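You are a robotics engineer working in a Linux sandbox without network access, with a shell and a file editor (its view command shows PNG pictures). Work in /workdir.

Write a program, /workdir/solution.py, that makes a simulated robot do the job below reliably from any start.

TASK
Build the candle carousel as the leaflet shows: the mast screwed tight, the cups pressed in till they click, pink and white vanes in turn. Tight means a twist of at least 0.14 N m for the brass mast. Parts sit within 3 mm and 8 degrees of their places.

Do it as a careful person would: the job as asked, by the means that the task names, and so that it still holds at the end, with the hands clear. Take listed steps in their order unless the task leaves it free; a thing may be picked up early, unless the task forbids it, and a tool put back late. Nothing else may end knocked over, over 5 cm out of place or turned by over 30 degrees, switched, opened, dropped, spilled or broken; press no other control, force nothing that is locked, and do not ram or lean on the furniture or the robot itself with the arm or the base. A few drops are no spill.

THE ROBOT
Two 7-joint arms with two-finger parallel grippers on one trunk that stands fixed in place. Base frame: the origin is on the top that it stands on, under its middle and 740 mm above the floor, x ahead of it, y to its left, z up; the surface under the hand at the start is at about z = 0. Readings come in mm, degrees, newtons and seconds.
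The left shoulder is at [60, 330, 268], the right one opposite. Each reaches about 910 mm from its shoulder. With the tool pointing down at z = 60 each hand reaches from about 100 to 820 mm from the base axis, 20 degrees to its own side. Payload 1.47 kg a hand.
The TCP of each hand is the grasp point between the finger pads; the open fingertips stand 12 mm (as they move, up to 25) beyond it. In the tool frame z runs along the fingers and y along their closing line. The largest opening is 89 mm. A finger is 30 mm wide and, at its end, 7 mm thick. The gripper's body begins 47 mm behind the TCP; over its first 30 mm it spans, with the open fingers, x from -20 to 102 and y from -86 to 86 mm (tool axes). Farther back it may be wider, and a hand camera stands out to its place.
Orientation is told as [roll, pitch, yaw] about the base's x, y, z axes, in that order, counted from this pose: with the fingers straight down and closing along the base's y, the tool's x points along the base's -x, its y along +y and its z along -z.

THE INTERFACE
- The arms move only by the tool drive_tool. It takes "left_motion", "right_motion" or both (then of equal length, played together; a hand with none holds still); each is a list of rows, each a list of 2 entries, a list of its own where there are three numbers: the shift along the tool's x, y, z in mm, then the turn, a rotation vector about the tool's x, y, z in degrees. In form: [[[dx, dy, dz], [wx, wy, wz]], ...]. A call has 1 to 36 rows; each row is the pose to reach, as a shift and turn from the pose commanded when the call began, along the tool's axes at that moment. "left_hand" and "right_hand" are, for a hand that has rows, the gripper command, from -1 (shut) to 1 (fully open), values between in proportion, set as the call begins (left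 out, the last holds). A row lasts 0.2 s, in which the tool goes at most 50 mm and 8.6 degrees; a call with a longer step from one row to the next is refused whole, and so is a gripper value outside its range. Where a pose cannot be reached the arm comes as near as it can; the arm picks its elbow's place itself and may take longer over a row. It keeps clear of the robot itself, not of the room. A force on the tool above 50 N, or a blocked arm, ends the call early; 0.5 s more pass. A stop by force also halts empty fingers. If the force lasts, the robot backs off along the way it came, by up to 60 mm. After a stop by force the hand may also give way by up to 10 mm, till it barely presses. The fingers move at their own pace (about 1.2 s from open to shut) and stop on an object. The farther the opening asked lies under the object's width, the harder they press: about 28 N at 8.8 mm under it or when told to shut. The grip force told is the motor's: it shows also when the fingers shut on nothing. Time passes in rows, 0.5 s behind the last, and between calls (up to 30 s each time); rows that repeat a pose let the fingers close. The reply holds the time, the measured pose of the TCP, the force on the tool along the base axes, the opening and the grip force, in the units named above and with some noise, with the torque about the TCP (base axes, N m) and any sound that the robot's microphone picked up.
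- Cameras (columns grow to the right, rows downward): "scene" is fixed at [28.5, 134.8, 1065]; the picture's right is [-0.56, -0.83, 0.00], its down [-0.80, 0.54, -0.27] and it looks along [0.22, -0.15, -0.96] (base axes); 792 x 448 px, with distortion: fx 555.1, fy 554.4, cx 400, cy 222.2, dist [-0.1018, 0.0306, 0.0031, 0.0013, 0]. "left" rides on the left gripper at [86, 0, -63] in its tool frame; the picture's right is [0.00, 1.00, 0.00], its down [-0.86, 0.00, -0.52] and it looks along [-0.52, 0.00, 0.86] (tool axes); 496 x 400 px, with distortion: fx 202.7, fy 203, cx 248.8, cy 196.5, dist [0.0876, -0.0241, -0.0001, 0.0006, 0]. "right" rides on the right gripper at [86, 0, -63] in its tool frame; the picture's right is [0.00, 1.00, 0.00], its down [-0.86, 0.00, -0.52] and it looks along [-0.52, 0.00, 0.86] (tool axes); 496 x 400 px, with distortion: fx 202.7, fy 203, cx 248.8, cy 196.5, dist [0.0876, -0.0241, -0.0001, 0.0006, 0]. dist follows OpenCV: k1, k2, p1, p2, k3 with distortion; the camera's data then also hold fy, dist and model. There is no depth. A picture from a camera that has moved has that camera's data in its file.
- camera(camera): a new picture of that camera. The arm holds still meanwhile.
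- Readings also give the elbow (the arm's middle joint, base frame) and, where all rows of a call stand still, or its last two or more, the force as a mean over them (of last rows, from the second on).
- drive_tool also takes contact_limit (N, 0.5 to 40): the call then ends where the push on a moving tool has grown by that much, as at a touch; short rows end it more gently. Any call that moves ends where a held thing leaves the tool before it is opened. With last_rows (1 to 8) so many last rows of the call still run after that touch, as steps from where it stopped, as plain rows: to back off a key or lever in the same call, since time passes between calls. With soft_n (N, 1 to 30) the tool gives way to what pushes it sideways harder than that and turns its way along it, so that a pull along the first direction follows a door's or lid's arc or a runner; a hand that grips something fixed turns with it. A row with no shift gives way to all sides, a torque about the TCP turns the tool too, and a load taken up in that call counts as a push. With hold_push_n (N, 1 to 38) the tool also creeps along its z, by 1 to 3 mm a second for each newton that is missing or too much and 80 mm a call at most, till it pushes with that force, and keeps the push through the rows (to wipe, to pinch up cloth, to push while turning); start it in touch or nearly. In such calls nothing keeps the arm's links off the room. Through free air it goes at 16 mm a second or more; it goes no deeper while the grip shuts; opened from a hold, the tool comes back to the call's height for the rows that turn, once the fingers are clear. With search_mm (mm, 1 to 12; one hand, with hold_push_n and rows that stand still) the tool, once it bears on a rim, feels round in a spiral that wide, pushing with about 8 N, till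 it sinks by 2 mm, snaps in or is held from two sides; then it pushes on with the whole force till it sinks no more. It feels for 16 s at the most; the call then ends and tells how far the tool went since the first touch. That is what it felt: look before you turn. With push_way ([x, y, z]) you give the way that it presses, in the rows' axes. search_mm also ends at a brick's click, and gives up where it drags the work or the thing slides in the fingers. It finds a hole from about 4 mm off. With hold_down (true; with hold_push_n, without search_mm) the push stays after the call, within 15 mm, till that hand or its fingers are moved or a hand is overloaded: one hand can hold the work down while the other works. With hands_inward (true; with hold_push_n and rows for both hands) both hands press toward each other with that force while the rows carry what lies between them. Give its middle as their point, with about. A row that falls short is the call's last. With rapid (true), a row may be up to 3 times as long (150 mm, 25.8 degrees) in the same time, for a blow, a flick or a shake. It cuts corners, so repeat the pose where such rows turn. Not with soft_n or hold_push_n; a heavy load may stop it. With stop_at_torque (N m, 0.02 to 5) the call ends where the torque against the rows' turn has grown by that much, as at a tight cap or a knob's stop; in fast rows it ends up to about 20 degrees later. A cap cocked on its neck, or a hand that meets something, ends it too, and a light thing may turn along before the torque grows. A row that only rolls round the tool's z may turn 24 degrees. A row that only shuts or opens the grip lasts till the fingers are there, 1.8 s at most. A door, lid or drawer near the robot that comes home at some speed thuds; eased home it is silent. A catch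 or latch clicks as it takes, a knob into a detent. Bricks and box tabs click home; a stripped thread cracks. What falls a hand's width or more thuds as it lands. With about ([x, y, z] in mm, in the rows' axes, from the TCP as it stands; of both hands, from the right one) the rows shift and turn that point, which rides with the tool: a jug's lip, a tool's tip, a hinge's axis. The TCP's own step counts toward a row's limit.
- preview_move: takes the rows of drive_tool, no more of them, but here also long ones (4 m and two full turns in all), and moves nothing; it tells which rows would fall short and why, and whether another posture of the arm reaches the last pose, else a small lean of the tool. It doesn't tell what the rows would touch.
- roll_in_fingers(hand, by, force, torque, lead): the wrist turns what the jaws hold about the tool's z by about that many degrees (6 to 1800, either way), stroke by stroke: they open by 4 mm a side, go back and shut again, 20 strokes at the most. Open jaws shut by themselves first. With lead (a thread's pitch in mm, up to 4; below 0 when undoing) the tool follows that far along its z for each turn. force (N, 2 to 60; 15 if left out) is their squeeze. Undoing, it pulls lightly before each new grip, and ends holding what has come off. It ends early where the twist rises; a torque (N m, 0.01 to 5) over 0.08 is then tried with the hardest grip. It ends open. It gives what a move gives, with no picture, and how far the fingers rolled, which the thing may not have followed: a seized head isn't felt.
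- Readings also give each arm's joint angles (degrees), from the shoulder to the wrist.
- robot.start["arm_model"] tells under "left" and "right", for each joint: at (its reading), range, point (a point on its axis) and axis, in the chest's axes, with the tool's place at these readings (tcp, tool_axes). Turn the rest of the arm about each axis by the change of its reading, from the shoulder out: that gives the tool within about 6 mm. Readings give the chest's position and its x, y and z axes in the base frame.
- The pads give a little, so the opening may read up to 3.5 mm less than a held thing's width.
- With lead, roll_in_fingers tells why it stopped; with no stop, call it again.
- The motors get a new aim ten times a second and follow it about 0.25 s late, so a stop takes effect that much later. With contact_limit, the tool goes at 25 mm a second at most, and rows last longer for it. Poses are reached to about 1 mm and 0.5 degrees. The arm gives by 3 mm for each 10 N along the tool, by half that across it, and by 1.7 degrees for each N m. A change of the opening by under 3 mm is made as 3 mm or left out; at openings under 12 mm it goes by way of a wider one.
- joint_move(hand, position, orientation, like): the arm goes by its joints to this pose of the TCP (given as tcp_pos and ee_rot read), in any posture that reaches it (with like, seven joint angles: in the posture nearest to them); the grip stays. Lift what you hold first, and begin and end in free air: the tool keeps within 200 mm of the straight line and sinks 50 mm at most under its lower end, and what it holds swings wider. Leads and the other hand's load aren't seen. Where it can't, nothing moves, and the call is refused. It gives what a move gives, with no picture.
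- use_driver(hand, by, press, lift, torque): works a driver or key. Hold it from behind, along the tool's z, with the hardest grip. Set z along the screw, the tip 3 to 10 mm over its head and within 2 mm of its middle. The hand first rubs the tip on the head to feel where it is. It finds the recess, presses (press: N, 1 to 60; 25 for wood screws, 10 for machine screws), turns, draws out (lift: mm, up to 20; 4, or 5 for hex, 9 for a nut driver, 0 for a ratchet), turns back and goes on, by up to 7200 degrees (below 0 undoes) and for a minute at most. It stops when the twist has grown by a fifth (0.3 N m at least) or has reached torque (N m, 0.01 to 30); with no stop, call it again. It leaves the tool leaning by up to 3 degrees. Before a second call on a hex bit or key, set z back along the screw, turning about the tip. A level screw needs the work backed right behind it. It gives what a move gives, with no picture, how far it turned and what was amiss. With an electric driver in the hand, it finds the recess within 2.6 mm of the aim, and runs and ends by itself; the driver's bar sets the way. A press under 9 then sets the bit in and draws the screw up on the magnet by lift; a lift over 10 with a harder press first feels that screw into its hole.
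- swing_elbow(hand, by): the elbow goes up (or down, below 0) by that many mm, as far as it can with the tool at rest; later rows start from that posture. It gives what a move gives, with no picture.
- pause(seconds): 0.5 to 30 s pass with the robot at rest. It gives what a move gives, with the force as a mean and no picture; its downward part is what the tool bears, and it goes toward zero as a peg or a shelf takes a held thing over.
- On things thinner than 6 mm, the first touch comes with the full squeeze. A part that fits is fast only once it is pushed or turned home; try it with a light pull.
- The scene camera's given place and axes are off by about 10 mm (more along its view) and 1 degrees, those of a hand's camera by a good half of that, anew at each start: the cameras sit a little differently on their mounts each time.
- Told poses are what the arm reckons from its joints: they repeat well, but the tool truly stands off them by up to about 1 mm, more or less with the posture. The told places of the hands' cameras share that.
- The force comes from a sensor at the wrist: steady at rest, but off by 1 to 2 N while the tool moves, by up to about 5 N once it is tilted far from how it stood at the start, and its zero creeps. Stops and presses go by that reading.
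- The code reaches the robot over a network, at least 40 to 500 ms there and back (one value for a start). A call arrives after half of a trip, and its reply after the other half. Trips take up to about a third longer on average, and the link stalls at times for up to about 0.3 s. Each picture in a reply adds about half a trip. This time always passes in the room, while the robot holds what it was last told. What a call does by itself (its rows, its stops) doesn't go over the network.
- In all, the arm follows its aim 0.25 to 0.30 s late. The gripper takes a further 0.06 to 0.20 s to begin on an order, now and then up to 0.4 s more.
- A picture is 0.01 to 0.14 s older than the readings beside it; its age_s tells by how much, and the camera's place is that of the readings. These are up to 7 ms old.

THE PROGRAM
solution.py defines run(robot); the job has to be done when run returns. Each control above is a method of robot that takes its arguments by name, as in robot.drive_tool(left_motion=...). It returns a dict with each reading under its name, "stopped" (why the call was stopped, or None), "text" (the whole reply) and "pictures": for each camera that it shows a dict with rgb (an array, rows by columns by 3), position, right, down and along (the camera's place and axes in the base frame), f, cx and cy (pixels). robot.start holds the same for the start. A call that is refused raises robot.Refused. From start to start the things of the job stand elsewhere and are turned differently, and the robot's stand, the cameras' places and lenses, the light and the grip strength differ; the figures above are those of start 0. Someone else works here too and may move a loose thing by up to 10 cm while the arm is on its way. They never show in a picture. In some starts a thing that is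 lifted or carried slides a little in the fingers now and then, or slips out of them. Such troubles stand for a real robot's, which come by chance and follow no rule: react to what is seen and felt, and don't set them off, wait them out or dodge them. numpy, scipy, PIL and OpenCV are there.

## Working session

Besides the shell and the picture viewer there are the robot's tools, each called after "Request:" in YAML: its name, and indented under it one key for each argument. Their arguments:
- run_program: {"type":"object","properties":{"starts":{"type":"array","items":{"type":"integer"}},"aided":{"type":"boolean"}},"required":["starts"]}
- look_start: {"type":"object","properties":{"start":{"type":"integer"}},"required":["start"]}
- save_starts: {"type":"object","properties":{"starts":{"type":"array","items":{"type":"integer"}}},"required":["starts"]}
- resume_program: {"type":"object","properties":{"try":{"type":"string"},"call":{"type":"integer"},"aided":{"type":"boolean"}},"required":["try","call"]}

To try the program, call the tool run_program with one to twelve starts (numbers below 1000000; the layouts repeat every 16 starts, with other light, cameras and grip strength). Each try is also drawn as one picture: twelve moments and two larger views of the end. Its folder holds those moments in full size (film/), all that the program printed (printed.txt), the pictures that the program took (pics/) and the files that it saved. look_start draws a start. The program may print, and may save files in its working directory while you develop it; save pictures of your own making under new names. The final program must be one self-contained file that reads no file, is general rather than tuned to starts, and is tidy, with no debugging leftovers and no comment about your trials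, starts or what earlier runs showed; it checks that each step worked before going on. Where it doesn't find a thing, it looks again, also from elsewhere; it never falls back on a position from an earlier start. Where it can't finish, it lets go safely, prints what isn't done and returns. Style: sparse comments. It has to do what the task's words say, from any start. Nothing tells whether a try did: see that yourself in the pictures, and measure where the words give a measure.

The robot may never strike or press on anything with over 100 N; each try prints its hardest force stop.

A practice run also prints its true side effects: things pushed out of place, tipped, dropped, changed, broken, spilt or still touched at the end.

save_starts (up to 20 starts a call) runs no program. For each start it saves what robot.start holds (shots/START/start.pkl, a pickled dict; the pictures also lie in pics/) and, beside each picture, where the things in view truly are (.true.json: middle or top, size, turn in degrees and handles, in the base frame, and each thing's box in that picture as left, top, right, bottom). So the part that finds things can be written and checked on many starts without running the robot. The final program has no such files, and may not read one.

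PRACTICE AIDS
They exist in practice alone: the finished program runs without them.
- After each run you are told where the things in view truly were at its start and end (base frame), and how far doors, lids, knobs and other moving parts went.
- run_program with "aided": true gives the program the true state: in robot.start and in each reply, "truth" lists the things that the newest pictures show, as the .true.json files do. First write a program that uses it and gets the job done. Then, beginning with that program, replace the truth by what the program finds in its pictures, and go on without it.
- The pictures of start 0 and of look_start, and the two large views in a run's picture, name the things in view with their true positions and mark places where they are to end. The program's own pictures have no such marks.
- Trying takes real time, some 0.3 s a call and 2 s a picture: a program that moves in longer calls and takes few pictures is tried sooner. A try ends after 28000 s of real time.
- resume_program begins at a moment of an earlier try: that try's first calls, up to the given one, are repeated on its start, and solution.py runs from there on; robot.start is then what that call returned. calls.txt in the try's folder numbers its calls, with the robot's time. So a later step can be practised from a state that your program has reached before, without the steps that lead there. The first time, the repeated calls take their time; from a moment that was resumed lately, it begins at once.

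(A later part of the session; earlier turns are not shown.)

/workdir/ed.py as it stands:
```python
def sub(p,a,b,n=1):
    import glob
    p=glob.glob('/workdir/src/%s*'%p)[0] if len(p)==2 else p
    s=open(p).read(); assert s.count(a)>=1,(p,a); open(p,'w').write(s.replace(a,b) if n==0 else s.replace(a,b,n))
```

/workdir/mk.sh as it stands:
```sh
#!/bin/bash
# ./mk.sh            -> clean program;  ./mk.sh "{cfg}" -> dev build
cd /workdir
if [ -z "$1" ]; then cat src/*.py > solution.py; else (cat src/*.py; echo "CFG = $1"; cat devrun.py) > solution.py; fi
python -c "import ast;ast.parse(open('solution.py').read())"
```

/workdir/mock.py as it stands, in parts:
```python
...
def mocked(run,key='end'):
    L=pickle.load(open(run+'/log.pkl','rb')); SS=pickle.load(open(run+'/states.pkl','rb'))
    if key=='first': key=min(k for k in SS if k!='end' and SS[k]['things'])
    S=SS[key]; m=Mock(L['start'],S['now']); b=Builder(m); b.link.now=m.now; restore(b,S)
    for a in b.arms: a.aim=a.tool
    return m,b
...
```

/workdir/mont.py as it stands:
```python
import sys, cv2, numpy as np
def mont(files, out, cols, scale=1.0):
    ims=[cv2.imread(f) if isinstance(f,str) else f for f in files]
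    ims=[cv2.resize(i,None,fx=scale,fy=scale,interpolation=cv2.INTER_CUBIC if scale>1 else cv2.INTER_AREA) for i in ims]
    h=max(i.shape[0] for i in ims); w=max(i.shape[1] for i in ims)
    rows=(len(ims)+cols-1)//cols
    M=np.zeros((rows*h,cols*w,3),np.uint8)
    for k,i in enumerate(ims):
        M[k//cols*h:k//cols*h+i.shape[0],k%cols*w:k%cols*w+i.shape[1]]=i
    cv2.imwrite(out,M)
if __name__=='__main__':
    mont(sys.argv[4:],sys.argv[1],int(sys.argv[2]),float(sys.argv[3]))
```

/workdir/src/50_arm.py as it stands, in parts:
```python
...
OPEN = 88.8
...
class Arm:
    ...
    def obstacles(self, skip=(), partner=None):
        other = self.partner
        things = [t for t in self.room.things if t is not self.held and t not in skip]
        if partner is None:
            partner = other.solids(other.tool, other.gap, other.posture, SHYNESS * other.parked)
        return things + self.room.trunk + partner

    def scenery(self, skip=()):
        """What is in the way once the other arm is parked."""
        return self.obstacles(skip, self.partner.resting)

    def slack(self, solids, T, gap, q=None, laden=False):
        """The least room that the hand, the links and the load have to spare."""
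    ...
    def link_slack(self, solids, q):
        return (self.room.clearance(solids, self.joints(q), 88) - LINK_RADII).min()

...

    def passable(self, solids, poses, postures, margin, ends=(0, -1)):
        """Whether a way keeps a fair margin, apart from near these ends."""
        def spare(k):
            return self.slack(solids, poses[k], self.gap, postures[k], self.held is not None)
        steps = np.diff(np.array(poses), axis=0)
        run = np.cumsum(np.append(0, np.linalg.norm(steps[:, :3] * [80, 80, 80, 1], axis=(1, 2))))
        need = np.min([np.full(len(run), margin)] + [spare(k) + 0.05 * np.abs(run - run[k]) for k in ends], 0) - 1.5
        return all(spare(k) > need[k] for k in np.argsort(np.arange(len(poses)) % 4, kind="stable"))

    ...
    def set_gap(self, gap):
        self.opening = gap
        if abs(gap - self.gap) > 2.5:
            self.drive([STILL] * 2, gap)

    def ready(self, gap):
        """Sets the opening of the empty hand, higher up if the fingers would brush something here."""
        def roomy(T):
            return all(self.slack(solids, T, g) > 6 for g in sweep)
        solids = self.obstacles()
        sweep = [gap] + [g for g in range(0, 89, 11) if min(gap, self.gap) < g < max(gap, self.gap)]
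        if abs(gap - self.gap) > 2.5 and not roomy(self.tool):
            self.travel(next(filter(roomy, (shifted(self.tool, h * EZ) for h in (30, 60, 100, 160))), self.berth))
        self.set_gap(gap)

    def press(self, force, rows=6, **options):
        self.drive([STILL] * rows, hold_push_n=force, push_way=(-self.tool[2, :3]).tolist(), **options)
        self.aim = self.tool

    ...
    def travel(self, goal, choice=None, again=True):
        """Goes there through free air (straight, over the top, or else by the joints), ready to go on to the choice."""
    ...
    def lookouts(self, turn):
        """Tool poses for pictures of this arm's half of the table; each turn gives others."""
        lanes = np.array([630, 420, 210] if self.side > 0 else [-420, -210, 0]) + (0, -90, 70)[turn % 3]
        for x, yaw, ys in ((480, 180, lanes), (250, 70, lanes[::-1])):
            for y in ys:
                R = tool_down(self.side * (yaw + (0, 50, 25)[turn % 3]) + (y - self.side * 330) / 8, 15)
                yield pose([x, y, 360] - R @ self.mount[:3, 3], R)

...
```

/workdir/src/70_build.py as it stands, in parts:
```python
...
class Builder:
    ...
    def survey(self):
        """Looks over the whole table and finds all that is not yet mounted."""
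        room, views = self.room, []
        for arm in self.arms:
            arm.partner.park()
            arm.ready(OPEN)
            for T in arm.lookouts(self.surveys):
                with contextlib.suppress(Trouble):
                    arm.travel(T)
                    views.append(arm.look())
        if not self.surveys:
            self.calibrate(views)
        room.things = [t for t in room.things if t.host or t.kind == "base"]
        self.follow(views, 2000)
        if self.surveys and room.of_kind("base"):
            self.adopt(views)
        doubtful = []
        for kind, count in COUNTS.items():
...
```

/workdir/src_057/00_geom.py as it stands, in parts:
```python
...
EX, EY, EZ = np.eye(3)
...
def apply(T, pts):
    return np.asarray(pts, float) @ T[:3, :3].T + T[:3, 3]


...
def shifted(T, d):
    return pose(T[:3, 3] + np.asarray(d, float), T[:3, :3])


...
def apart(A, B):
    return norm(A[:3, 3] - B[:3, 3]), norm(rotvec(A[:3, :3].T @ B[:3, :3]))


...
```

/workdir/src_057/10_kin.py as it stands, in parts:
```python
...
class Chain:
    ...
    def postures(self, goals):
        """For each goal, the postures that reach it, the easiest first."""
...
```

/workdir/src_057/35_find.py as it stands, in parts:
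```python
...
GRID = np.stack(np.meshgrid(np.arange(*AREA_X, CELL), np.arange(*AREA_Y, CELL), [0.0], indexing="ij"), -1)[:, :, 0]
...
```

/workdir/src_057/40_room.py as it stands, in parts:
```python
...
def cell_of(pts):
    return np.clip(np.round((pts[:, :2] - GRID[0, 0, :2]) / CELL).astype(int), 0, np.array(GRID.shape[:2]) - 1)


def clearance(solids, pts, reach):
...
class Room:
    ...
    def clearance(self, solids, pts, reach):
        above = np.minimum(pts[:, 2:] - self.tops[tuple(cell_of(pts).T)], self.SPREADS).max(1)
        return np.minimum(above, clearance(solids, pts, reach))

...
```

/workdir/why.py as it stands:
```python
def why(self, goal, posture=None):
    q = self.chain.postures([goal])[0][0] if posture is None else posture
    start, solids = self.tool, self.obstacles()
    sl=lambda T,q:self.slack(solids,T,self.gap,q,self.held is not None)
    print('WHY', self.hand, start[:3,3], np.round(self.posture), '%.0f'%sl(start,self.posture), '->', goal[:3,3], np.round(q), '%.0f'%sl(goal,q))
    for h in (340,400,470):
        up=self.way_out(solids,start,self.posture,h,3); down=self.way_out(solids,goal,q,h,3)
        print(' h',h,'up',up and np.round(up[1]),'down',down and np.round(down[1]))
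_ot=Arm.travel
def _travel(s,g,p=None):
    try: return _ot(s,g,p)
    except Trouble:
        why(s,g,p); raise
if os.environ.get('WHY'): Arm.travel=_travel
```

View /workdir/v/a.png

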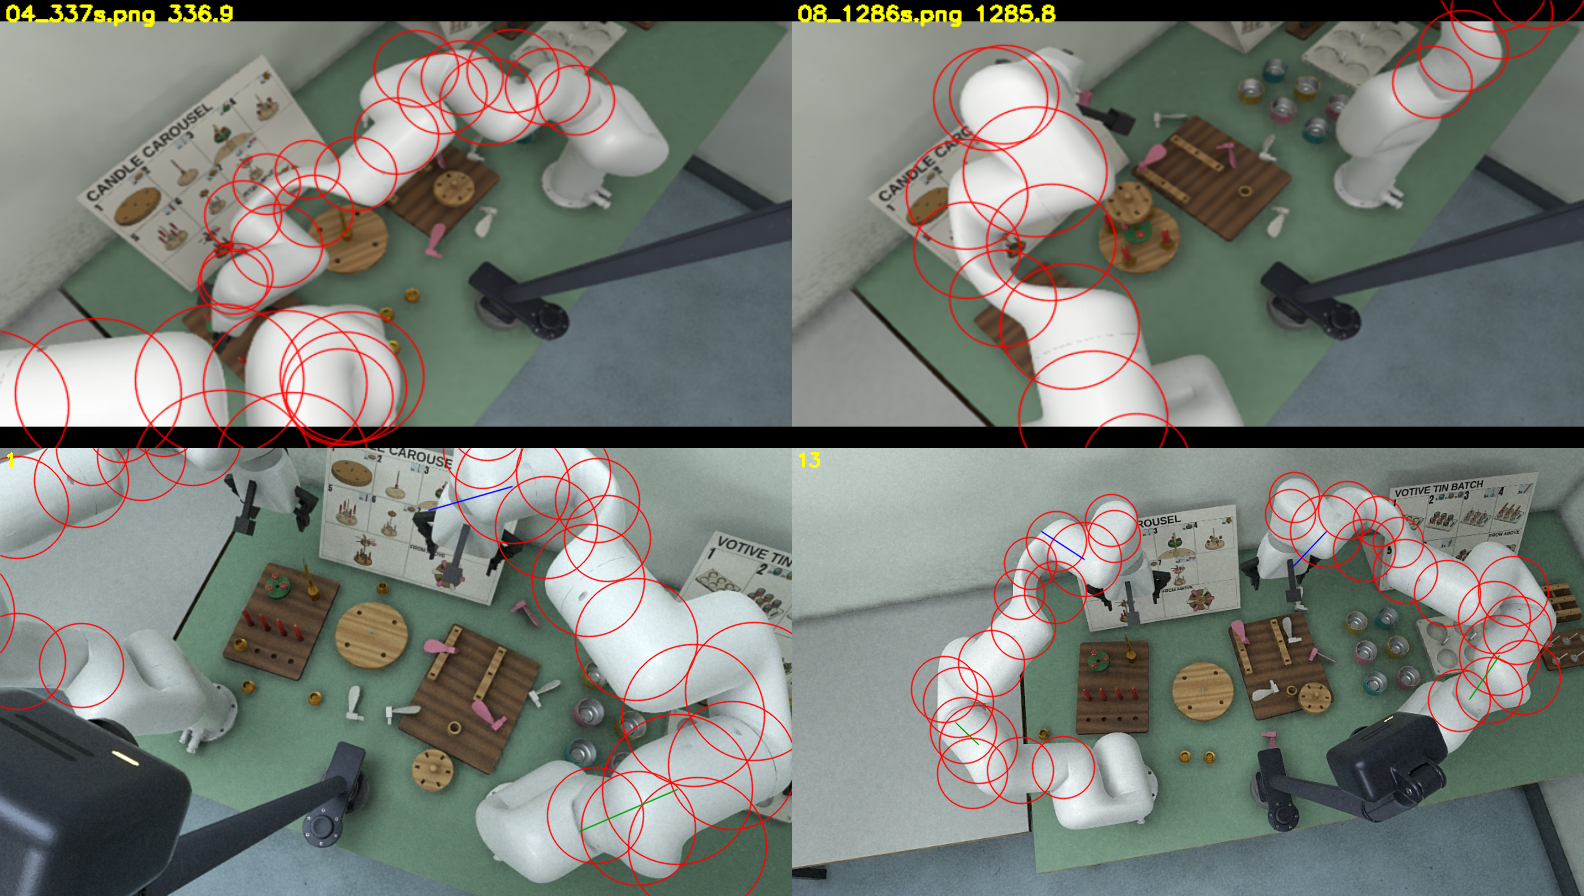

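```bash
cd /workdir && cat > e5.py <<'EOF'
from ed import sub
sub('50',"52, 62, 46, 44, 52, 44, 42, 56, 54)","52, 62, 46, 44, 46, 42, 40, 54, 52)")
sub('50',"[spine[k] + self.side * 62 * axes[3] for k in (3, 4)]","[p + self.side * 62 * axes[3] for p in (places[3], places[4] + 0.8 * forearm)]")
EOF
python e5.py; ./mk.sh "{}"; cat mock.py | head -70
```

```text
exec(open('off.py').read())
CFG={}
exec(open('devrun.py').read())
class Fake:
    def behind(self,*a): return self
class Mock:
    class Refused(Exception): pass
    def __init__(s,start,now):
        s.start=start; s.now={**start,**now}; s.ch={h:Chain(start,h) for h in HANDS}; s.width=24; s.t=0; s.swings=0
    def put(s,h,T,q):
        n=dict(s.now); n[h+'_tcp_pos']=T[:3,3].tolist(); n[h+'_ee_rot']=Rotation.from_matrix(T[:3,:3]@DOWN).as_euler('xyz',degrees=True).tolist(); n[h+'_joint angles']=list(q); n['stopped']=None; n['text']='snap stopped'; s.now=n
    def drive_tool(s,**k):
        h='left' if 'left_motion' in k else 'right'; A=tcp_of(s.now,h); q=np.array(s.now[h+'_joint angles'])
        rows=k[h+'_motion']; assert len(rows)<=36
        if 'stop_at_torque' in k: s.put(h,A,q); s.now['stopped']='torque grew'; return s.now
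        if 'contact_limit' in k and k['contact_limit']==3 and rows[-1][0][2]>0 and 0: pass
        P=[A@nudge(np.concatenate(r)) for r in rows]
        for a,b in zip([A]+P,P): d,w=apart(a,b); assert d<=50 and w<=8.6,(d,w)
        Q=s.ch[h].follow(q,[T for a,b in zip([A]+P,P) for T in line(a,b,14,5)])
        if Q is None: print('MOCK cannot follow',h,q.round(),P[-1][:3,3]); s.put(h,A,q); return s.now
        s.put(h,P[-1],Q[-1]); s.t+=len(rows)*.2+1
        if h+'_hand' in k: s.now[h+'_finger_gap']=s.width if k[h+'_hand']==-1 else (k[h+'_hand']+1)*44.4
        return s.now
    def joint_move(s,hand,position,orientation,like):
        s.swings+=1; s.put(hand,pose(position,Rotation.from_euler('xyz',orientation,degrees=True).as_matrix()@DOWN),like); return s.now
    def roll_in_fingers(s,**k): return {**s.now,'fingers rolled':1400,'stopped':'rose'}
    def swing_elbow(s,**k): print('MOCK elbow'); return s.now
def mocked(run,key='end'):
    L=pickle.load(open(run+'/log.pkl','rb')); SS=pickle.load(open(run+'/states.pkl','rb'))
    if key=='first': key=min(k for k in SS if k!='end' and SS[k]['things'])
    S=SS[key]; m=Mock(L['start'],S['now']); b=Builder(m); b.link.now=m.now; restore(b,S)
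    for a in b.arms: a.aim=a.tool
    return m,b
exec(open('why.py').read())
if __name__=='__main__' and len(sys.argv)>1:
    runs=[glob.glob('runs/'+r+'*')[0] for r in sys.argv[1].split(',')]
    MB=[mocked(r,'first') for r in runs]
    Arm.look=lambda s:Fake(); Builder.track=lambda *a:True; Builder.study_grip=lambda *a:None; Builder.follow=lambda *a:None; Builder.sighting=lambda *a:1; Builder.refit=lambda s,t,v:t
    misfit=lambda *a:0; fit=lambda *a,**k:None
    oc=Builder.close
    def close(s,arm,thing,g): s.link.robot.width=g.width; oc(s,arm,thing,g); s.link.robot.width=24
    Builder.close=close
    out=[]
    ot=Builder.take
    def take(s,t,p,v): out.append('%s:%s%g/t%.0f/c%.0f'%(t.kind[:3],p.arm.hand[0].upper(),p.grasp.width,angle_between(p.tool[:3,2],-EZ),p.cost)); ot(s,t,p,v)
    Builder.take=take
    op=Builder.pass_over
    def po(s,g,p,sec): out[-1]+='>%g'%sec.width; return op(s,g,p,sec)
    Builder.pass_over=po
    opu=Builder.put
    def pu(s,a,c):
        if a.held.kind in VANES: out[-1]+='(%s)'%('hub' if a.grip[0,0]<0 else 'out')
        opu(s,a,c)
    Builder.put=pu
    for r,(m,b) in zip(runs,MB):
        out.clear(); t0=time.time()
        try:
            while b.steps_left(): b.steps_left()[0][1]()
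        except Trouble as e:
            out.append('TROUBLE %s [%s]'%(e,'>'.join(f.name for f in traceback.extract_tb(e.__traceback__)[1:])))
        print(r[5:],'%.0fs sw%d'%(time.time()-t0,m.swings),' '.join(out),flush=True)
```

```bash
cd /workdir && head -12 off.py; cat > t94.py <<'EOF'
import sys; args=sys.argv[1:]; sys.argv=sys.argv[:1]
exec(open('mock.py').read())
for r in args:
    m,b=mocked(glob.glob('runs/'+r+'*')[0],'first')
    print(r,'wall at',GRID[b.room.mat][:,0].max()-50)
    for turn in range(3):
        out=[]
        for a in b.arms:
            sol=a.scenery()
            for T in a.lookouts(turn):
                q=a.chain.postures([T])[0]
                if not q: out.append('--'); continue
                out.append('%.0f/%.0f'%(a.slack(sol,T,OPEN),a.link_slack(sol,q[0])))
        print('  ',turn,' '.join(out))
EOF
python t94.py 058_start104 058_start101 058_start112 058_start109 058_start110 055_start42
```

```text
import glob as _g
for _f in sorted(_g.glob('/workdir/src/*.py')): exec(compile(open(_f).read(),_f,'exec'))
import pickle,time,glob,sys,json
from mont import mont
np.set_printoptions(suppress=True,precision=2,linewidth=170)
def load(run, calls=None):
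    """views by call number"""
    run=glob.glob('/workdir/runs/'+run+'*')[0]
    L=pickle.load(open(run+'/log.pkl','rb')); SS=pickle.load(open(run+'/states.pkl','rb')); now=L['start']; out={}
    eyes={h:Eye() for h in HANDS}
    for h,k in zip(HANDS,SS['end']['arms']): eyes[h].fix,eyes[h].cast=k[:2]
    files=iter([x for x in sorted(glob.glob(run+'/pics/*.png'),key=lambda x:int(x.split('/')[-1].split('_')[0])) if 'scene' not in x and '/000_' not in x])
058_start104 wall at 694.0
   0 15/24 15/24 15/24 15/24 15/24 15/24 -21/24 15/24 15/24 15/24 15/24 15/24
   1 15/24 15/24 15/24 15/24 -7/24 15/24 -21/24 15/24 15/24 15/24 -15/24 15/24
   2 15/24 15/24 15/24 15/24 15/24 15/24 15/24 15/24 15/24 15/24 15/24 15/24
058_start101 wall at 694.0
   0 15/24 15/24 15/24 15/24 15/24 15/24 15/24 15/24 15/24 15/24 15/24 15/24
   1 15/24 15/24 15/24 15/24 -2/24 15/24 15/24 15/24 15/24 15/24 -3/24 15/24
   2 15/24 15/24 15/24 15/24 15/24 15/24 15/24 15/24 15/24 15/24 15/24 15/24
058_start112 wall at 646.0
   0 15/24 15/24 15/24 15/24 15/24 15/24 15/24 15/24 15/24 15/24 15/24 15/24
   1 15/24 15/24 15/24 15/24 5/24 15/24 15/24 15/24 15/24 15/24 -10/24 15/24
   2 15/24 15/24 15/24 15/24 15/24 15/24 15/24 15/24 15/24 15/24 15/24 15/24
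058_start109 wall at 650.0
   0 15/24 15/24 15/24 15/24 15/24 15/24 15/24 15/24 15/24 15/24 15/24 15/24
   1 15/24 15/24 15/24 15/24 1/24 15/24 15/24 15/24 15/24 15/24 -2/24 15/24
   2 15/24 15/24 15/24 15/24 15/24 15/24 15/24 15/24 15/24 15/24 15/24 15/24
058_start110 wall at 650.0
   0 15/24 15/24 15/24 15/24 15/24 15/24 15/24 15/24 15/24 15/24 15/24 15/24
   1 15/24 15/24 15/24 15/24 -3/24 15/24 15/24 15/24 15/24 15/24 -6/24 15/24
   2 15/24 15/24 15/24 15/24 15/24 15/24 15/24 15/24 15/24 15/24 15/24 15/24
055_start42 wall at 694.0
   0 15/24 15/24 15/24 15/24 15/24 15/24 15/24 15/24 15/24 15/24 15/24 15/24
   1 15/24 15/24 15/24 15/24 -5/24 15/24 15/24 15/24 15/24 15/24 -9/24 15/24
   2 15/24 15/24 15/24 15/24 15/24 15/24 15/24 15/24 15/24 15/24 15/24 15/24
```

```bash
cd /workdir && cat > t95.py <<'EOF'
import sys; args=sys.argv[1:]; sys.argv=sys.argv[:1]
exec(open('mock.py').read())
m,b=mocked(glob.glob('runs/058_start104*')[0],'first')
a=b.arms[1]
for turn,k in ((0,0),(1,4)):
    T=list(a.lookouts(turn))[k]; pts,need=a.cloud(89); P=apply(T,pts)
    for name,sol in (('map',[]),('col',[a.column]),('scen',a.scenery())):
        s=b.room.clearance(sol,P,20)-need; i=s.argmin(); print(turn,k,T[:3,3],name,s[i],P[i],pts[i],b.room.tops[tuple(cell_of(P[i:i+1])[0])][0])
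h=b.room.tops[...,0]
cv2.imwrite('v/a.png',cv2.resize(cv2.applyColorMap(np.clip(h*0.8,0,255).astype(np.uint8)[::-1,::-1],cv2.COLORMAP_JET),None,fx=2,fy=2,interpolation=0))
EOF
python t95.py
```

```text
0 0 [ 412.5 -400.6  265.2] map -21.29269543672868 [ 391.5 -446.2  249.7] [-15.3  48.8  11.9] 270.0
0 0 [ 412.5 -400.6  265.2] col -21.29269543672868 [ 391.5 -446.2  249.7] [-15.3  48.8  11.9] 270.0
0 0 [ 412.5 -400.6  265.2] scen -21.29269543672868 [ 391.5 -446.2  249.7] [-15.3  48.8  11.9] 270.0
1 4 [ 213.8 -360.2  265.2] map 15.0 [ 157.4 -413.3  395.9] [ -36.2  -27.1 -145. ] 0.0
1 4 [ 213.8 -360.2  265.2] col -14.96537134479945 [ 128.4 -341.7  317.2] [ -7.  -84.8 -55.7] 0.0
1 4 [ 213.8 -360.2  265.2] scen 15.0 [ 157.4 -413.3  395.9] [ -36.2  -27.1 -145. ] 0.0
```

```bash
cd /workdir && cat > e6.py <<'EOF'
from ed import sub
s=open('src/50_arm.py').read()
i=s.index("    def ready(self"); j=s.index("    def press(self")
s=s[:i]+'''    def ready(self, gap):
        """Sets the opening of the empty hand, higher up if the fingers would brush something here."""
        if abs(gap - self.gap) > 2.5:
            sweep = [gap] + [g for g in range(0, 89, 11) if min(gap, self.gap) < g < max(gap, self.gap)]
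            spot = self.roomy(self.tool, sweep)
            if apart(spot, self.tool)[0] > 3:
                self.travel(spot)
        self.set_gap(gap)

'''+s[j:]
open('src/50_arm.py','w').write(s)
sub('50','''    def passable(self''','''    def roomy(self, T, gaps):
        """That pose, or the first one over it, where the hand has room at all these openings."""
        solids, poses = self.obstacles(), (shifted(T, h * EZ) for h in (0, 30, 60, 100, 160))
        return next((P for P in poses if all(self.slack(solids, P, gap) > 6 for gap in gaps)), self.berth)

    def passable(self''')
sub('70',"                    arm.travel(T)\n","                    arm.travel(arm.roomy(T, [OPEN]))\n")
EOF
python e6.py; cat > pics.py <<'EOF'
import cv2,glob,json,sys,numpy as np
d=glob.glob('runs/'+sys.argv[1]+'*')[0]; a,b=int(sys.argv[2]),int(sys.argv[3]); w=int(sys.argv[4]) if len(sys.argv)>4 else 200
fs=sorted(glob.glob(d+'/pics/*.png'),key=lambda f:int(f.split('/')[-1].split('_')[0])); t=[]
for f in fs:
    k=int(f.split('/')[-1].split('_')[0])
    if a<=k<=b and 'scene' not in f:
        c=cv2.resize(cv2.imread(f)[100:330,128:368],(w,w*23//24),interpolation=cv2.INTER_AREA); cv2.putText(c,f"{k}{f.split('_')[-1][0]}",(4,18),0,0.5,(0,255,255),2); t.append(c)
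n=1600//w
while len(t)%n: t.append(t[0]*0)
cv2.imwrite('v/a.png',np.vstack([np.hstack(t[i:i+n]) for i in range(0,len(t),n)]))
EOF
python pics.py 057_start110 160 345
```

```text
(no output)
```

View /workdir/v/a.png

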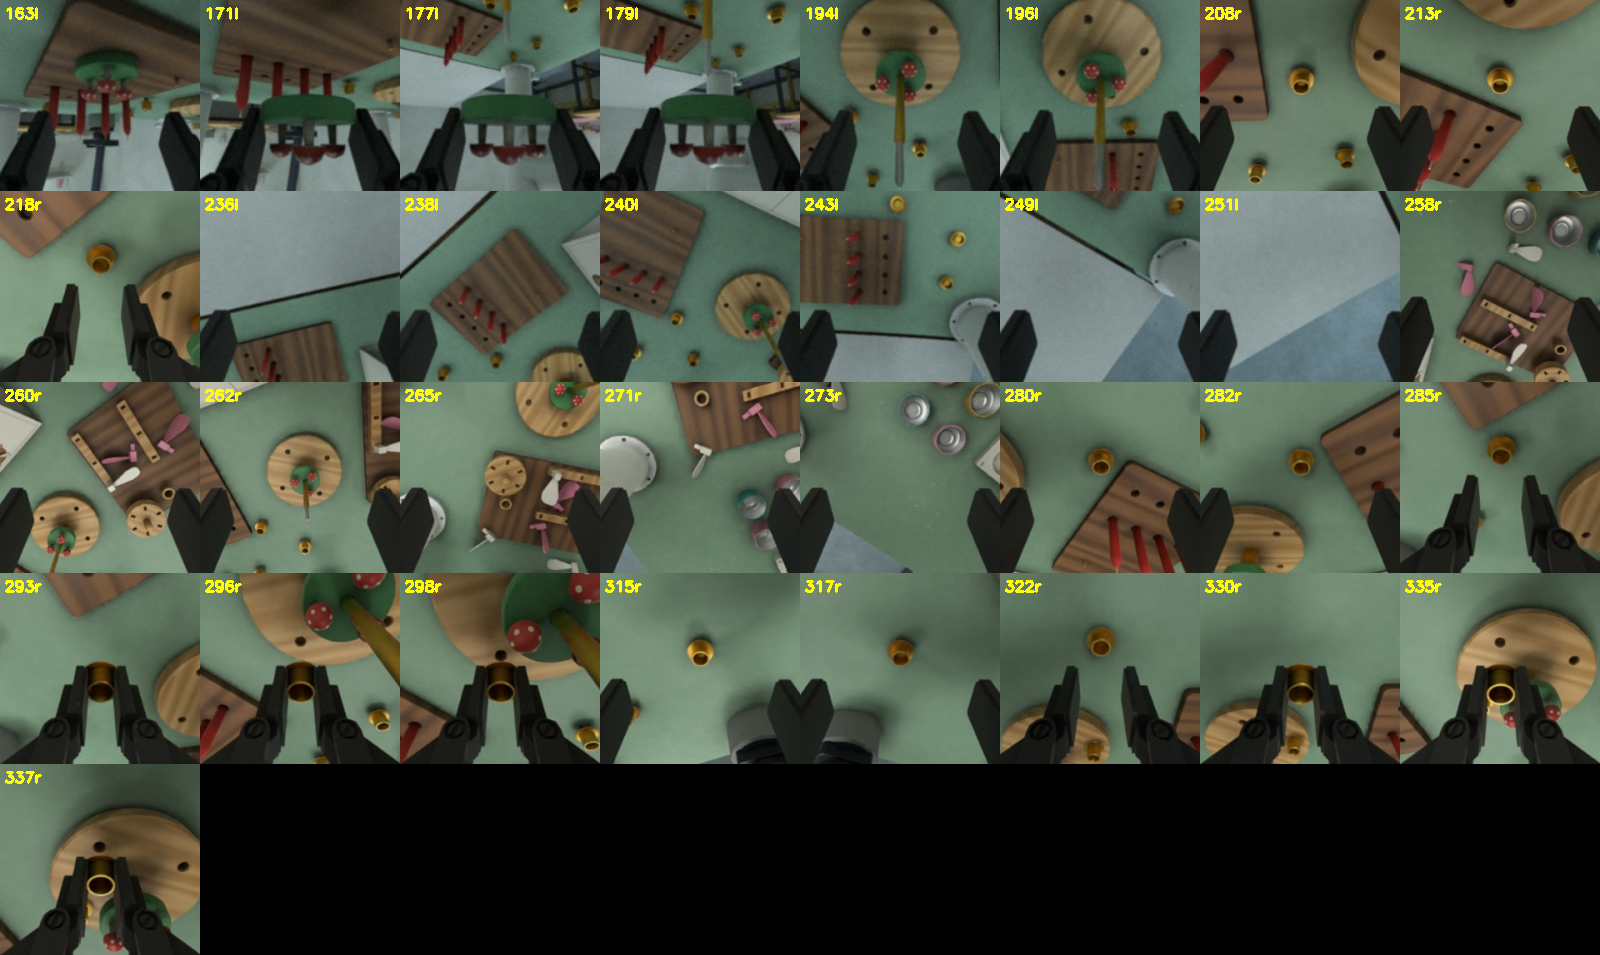

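```bash
cd /workdir && ls && wc -l src/*.py && awk 'length>130' src/*.py && cat mk.sh && diff -r src_057 src | head -200
```

```text
ba_test.py
cal.pkl
cal.py
colstat.py
dev.py
devrun.py
e1.py
e2.py
e3.py
e4.py
e5.py
e6.py
ed.py
ends.py
exp.py
exp_common.py
fs.py
hubs.pkl
known.pkl
mk.sh
mock.py
mont.py
moves.pkl
off.py
p1.py
p10.py
p11.py
p12.py
p13.py
p14.py
p15.py
p16.py
p17.py
p18.py
p19.py
p2.py
p3.py
p4.py
p5.py
p6.py
p7.py
p8.py
p9.py
pics
pics.py
prof.out
rect.py
runs
shapefit.py
shots
show.py
sk.sh
solution.py
src
src_037
src_039
src_042
src_049
src_053
src_055
src_057
start0
t1.py
t10.py
t11.py
t12.py
t13.py
t14.py
t15.py
t16.py
t17.py
t18.py
t19.py
t2.py
t20.py
t21.py
t22.py
t23.py
t24.py
t3.py
t30.py
t31.py
t32.py
t33.py
t34.py
t35.py
t36.py
t37.py
t4.py
t40.py
t41.py
t42.py
t43.py
t44.py
t45.py
t46.py
t47.py
t48.py
t49.py
t5.py
t50.py
t51.py
t52.py
t53.py
t54.py
t55.py
t56.py
t57.py
t58.py
t59.py
t6.py
t60.py
t61.py
t62.py
t63.py
t64.py
t65.py
t66.py
t67.py
t68.py
t69.py
t7.py
t70.py
t71.py
t72.py
t73.py
t74.py
t75.py
t76.py
t77.py
t78.py
t79.py
t8.py
t80.py
t81.py
t82.py
t83.py
t9.py
t90.py
t91.py
t92.py
t93.py
t94.py
t95.py
tab.py
tidy.py
tr.sh
v
why.py
   117 src/00_geom.py
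    96 src/10_kin.py
   192 src/20_shapes.py
   298 src/30_vision.py
   213 src/35_find.py
    83 src/40_room.py
   405 src/50_arm.py
   326 src/60_plan.py
   618 src/70_build.py
  2348 total
#!/bin/bash
# ./mk.sh            -> clean program;  ./mk.sh "{cfg}" -> dev build
cd /workdir
if [ -z "$1" ]; then cat src/*.py > solution.py; else (cat src/*.py; echo "CFG = $1"; cat devrun.py) > solution.py; fi
python -c "import ast;ast.parse(open('solution.py').read())"
diff -r src_057/50_arm.py src/50_arm.py
7c7
< LINK_RADII = (58, 58, 58, 64, 54, 52, 52, 52, 62, 46)
---
> LINK_RADII = (58, 58, 58, 64, 54, 52, 52, 52, 62, 46, 44, 46, 42, 40, 54, 52)
99c99
<         """Centres of the balls that stand for the links."""
---
>         """Centres of the balls that stand for the links; the forearm and the elbow bow out to one side."""
102,103c102,105
<         return np.array([places[0] + s * (places[2] - places[0]) for s in (0.4, 0.7, 1)] + [places[3]]
<                         + [places[4] + s * forearm for s in (0.9, 0.67, 0.45, 0.22, 0)] + [apply(T, [0, 0, -235])])
---
>         spine = ([places[0] + s * (places[2] - places[0]) for s in (0.4, 0.7, 1)] + [places[3]]
>                  + [places[4] + s * forearm for s in (0.9, 0.67, 0.45, 0.22, 0)] + [apply(T, [0, 0, z]) for z in (-230, -275)])
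>         bow = [places[4] + s * forearm + self.side * out * axes[5] for s, out in ((0, 64), (0.17, 72), (0.33, 48))]
>         return np.array(spine + bow + [p + self.side * 62 * axes[3] for p in (places[3], places[4] + 0.8 * forearm)])
144a147,151
>     def roomy(self, T, gaps):
>         """That pose, or the first one over it, where the hand has room at all these openings."""
>         solids, poses = self.obstacles(), (shifted(T, h * EZ) for h in (0, 30, 60, 100, 160))
>         return next((P for P in poses if all(self.slack(solids, P, gap) > 6 for gap in gaps)), self.berth)
> 
218a226,234
> 
>     def ready(self, gap):
>         """Sets the opening of the empty hand, higher up if the fingers would brush something here."""
>         if abs(gap - self.gap) > 2.5:
>             sweep = [gap] + [g for g in range(0, 89, 11) if min(gap, self.gap) < g < max(gap, self.gap)]
>             spot = self.roomy(self.tool, sweep)
>             if apart(spot, self.tool)[0] > 3:
>                 self.travel(spot)
>         self.set_gap(gap)
diff -r src_057/70_build.py src/70_build.py
44c44
<             arm.set_gap(OPEN)
---
>             arm.ready(OPEN)
47c47
<                     arm.travel(T)
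---
>                     arm.travel(arm.roomy(T, [OPEN]))
231c231
<         arm.set_gap(OPEN)
---
>         arm.ready(OPEN)
237c237
<         arm.set_gap(0)
---
>         arm.ready(0)
264c264
<         arm.set_gap(grasp.opening)
---
>         arm.ready(grasp.opening)
417c417
<         arm.set_gap(max(arm.gap, 30))
---
>         arm.ready(max(arm.gap, 30))
498c498
<         arm.set_gap(opening)
---
>         arm.ready(opening)
```

```bash
cd /workdir && cat mock.py | head -60; ls runs | tail -30
```

```text
exec(open('off.py').read())
CFG={}
exec(open('devrun.py').read())
class Fake:
    def behind(self,*a): return self
class Mock:
    class Refused(Exception): pass
    def __init__(s,start,now):
        s.start=start; s.now={**start,**now}; s.ch={h:Chain(start,h) for h in HANDS}; s.width=24; s.t=0; s.swings=0
    def put(s,h,T,q):
        n=dict(s.now); n[h+'_tcp_pos']=T[:3,3].tolist(); n[h+'_ee_rot']=Rotation.from_matrix(T[:3,:3]@DOWN).as_euler('xyz',degrees=True).tolist(); n[h+'_joint angles']=list(q); n['stopped']=None; n['text']='snap stopped'; s.now=n
    def drive_tool(s,**k):
        h='left' if 'left_motion' in k else 'right'; A=tcp_of(s.now,h); q=np.array(s.now[h+'_joint angles'])
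        rows=k[h+'_motion']; assert len(rows)<=36
        if 'stop_at_torque' in k: s.put(h,A,q); s.now['stopped']='torque grew'; return s.now
        if 'contact_limit' in k and k['contact_limit']==3 and rows[-1][0][2]>0 and 0: pass
        P=[A@nudge(np.concatenate(r)) for r in rows]
        for a,b in zip([A]+P,P): d,w=apart(a,b); assert d<=50 and w<=8.6,(d,w)
        Q=s.ch[h].follow(q,[T for a,b in zip([A]+P,P) for T in line(a,b,14,5)])
        if Q is None: print('MOCK cannot follow',h,q.round(),P[-1][:3,3]); s.put(h,A,q); return s.now
        s.put(h,P[-1],Q[-1]); s.t+=len(rows)*.2+1
        if h+'_hand' in k: s.now[h+'_finger_gap']=s.width if k[h+'_hand']==-1 else (k[h+'_hand']+1)*44.4
        return s.now
    def joint_move(s,hand,position,orientation,like):
        s.swings+=1; s.put(hand,pose(position,Rotation.from_euler('xyz',orientation,degrees=True).as_matrix()@DOWN),like); return s.now
    def roll_in_fingers(s,**k): return {**s.now,'fingers rolled':1400,'stopped':'rose'}
    def swing_elbow(s,**k): print('MOCK elbow'); return s.now
def mocked(run,key='end'):
    L=pickle.load(open(run+'/log.pkl','rb')); SS=pickle.load(open(run+'/states.pkl','rb'))
    if key=='first': key=min(k for k in SS if k!='end' and SS[k]['things'])
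    S=SS[key]; m=Mock(L['start'],S['now']); b=Builder(m); b.link.now=m.now; restore(b,S)
    for a in b.arms: a.aim=a.tool
    return m,b
exec(open('why.py').read())
if __name__=='__main__' and len(sys.argv)>1:
    runs=[glob.glob('runs/'+r+'*')[0] for r in sys.argv[1].split(',')]
    MB=[mocked(r,'first') for r in runs]
    Arm.look=lambda s:Fake(); Builder.track=lambda *a:True; Builder.study_grip=lambda *a:None; Builder.follow=lambda *a:None; Builder.sighting=lambda *a:1; Builder.refit=lambda s,t,v:t
    misfit=lambda *a:0; fit=lambda *a,**k:None
    oc=Builder.close
    def close(s,arm,thing,g): s.link.robot.width=g.width; oc(s,arm,thing,g); s.link.robot.width=24
    Builder.close=close
    out=[]
    ot=Builder.take
    def take(s,t,p,v): out.append('%s:%s%g/t%.0f/c%.0f'%(t.kind[:3],p.arm.hand[0].upper(),p.grasp.width,angle_between(p.tool[:3,2],-EZ),p.cost)); ot(s,t,p,v)
    Builder.take=take
    op=Builder.pass_over
    def po(s,g,p,sec): out[-1]+='>%g'%sec.width; return op(s,g,p,sec)
    Builder.pass_over=po
    opu=Builder.put
    def pu(s,a,c):
        if a.held.kind in VANES: out[-1]+='(%s)'%('hub' if a.grip[0,0]<0 else 'out')
        opu(s,a,c)
    Builder.put=pu
    for r,(m,b) in zip(runs,MB):
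        out.clear(); t0=time.time()
        try:
            while b.steps_left(): b.steps_left()[0][1]()
        except Trouble as e:
            out.append('TROUBLE %s [%s]'%(e,'>'.join(f.name for f in traceback.extract_tb(e.__traceback__)[1:])))
054_start36
054_start37
055_start38
055_start39
055_start40
055_start41
055_start42
055_start43
056_start100
056_start101
056_start102
056_start103
056_start104
056_start105
056_start106
056_start107
057_start108
057_start109
057_start110
057_start111
057_start112
057_start113
057_start114
057_start115
058_start101
058_start104
058_start108
058_start109
058_start110
058_start112
```

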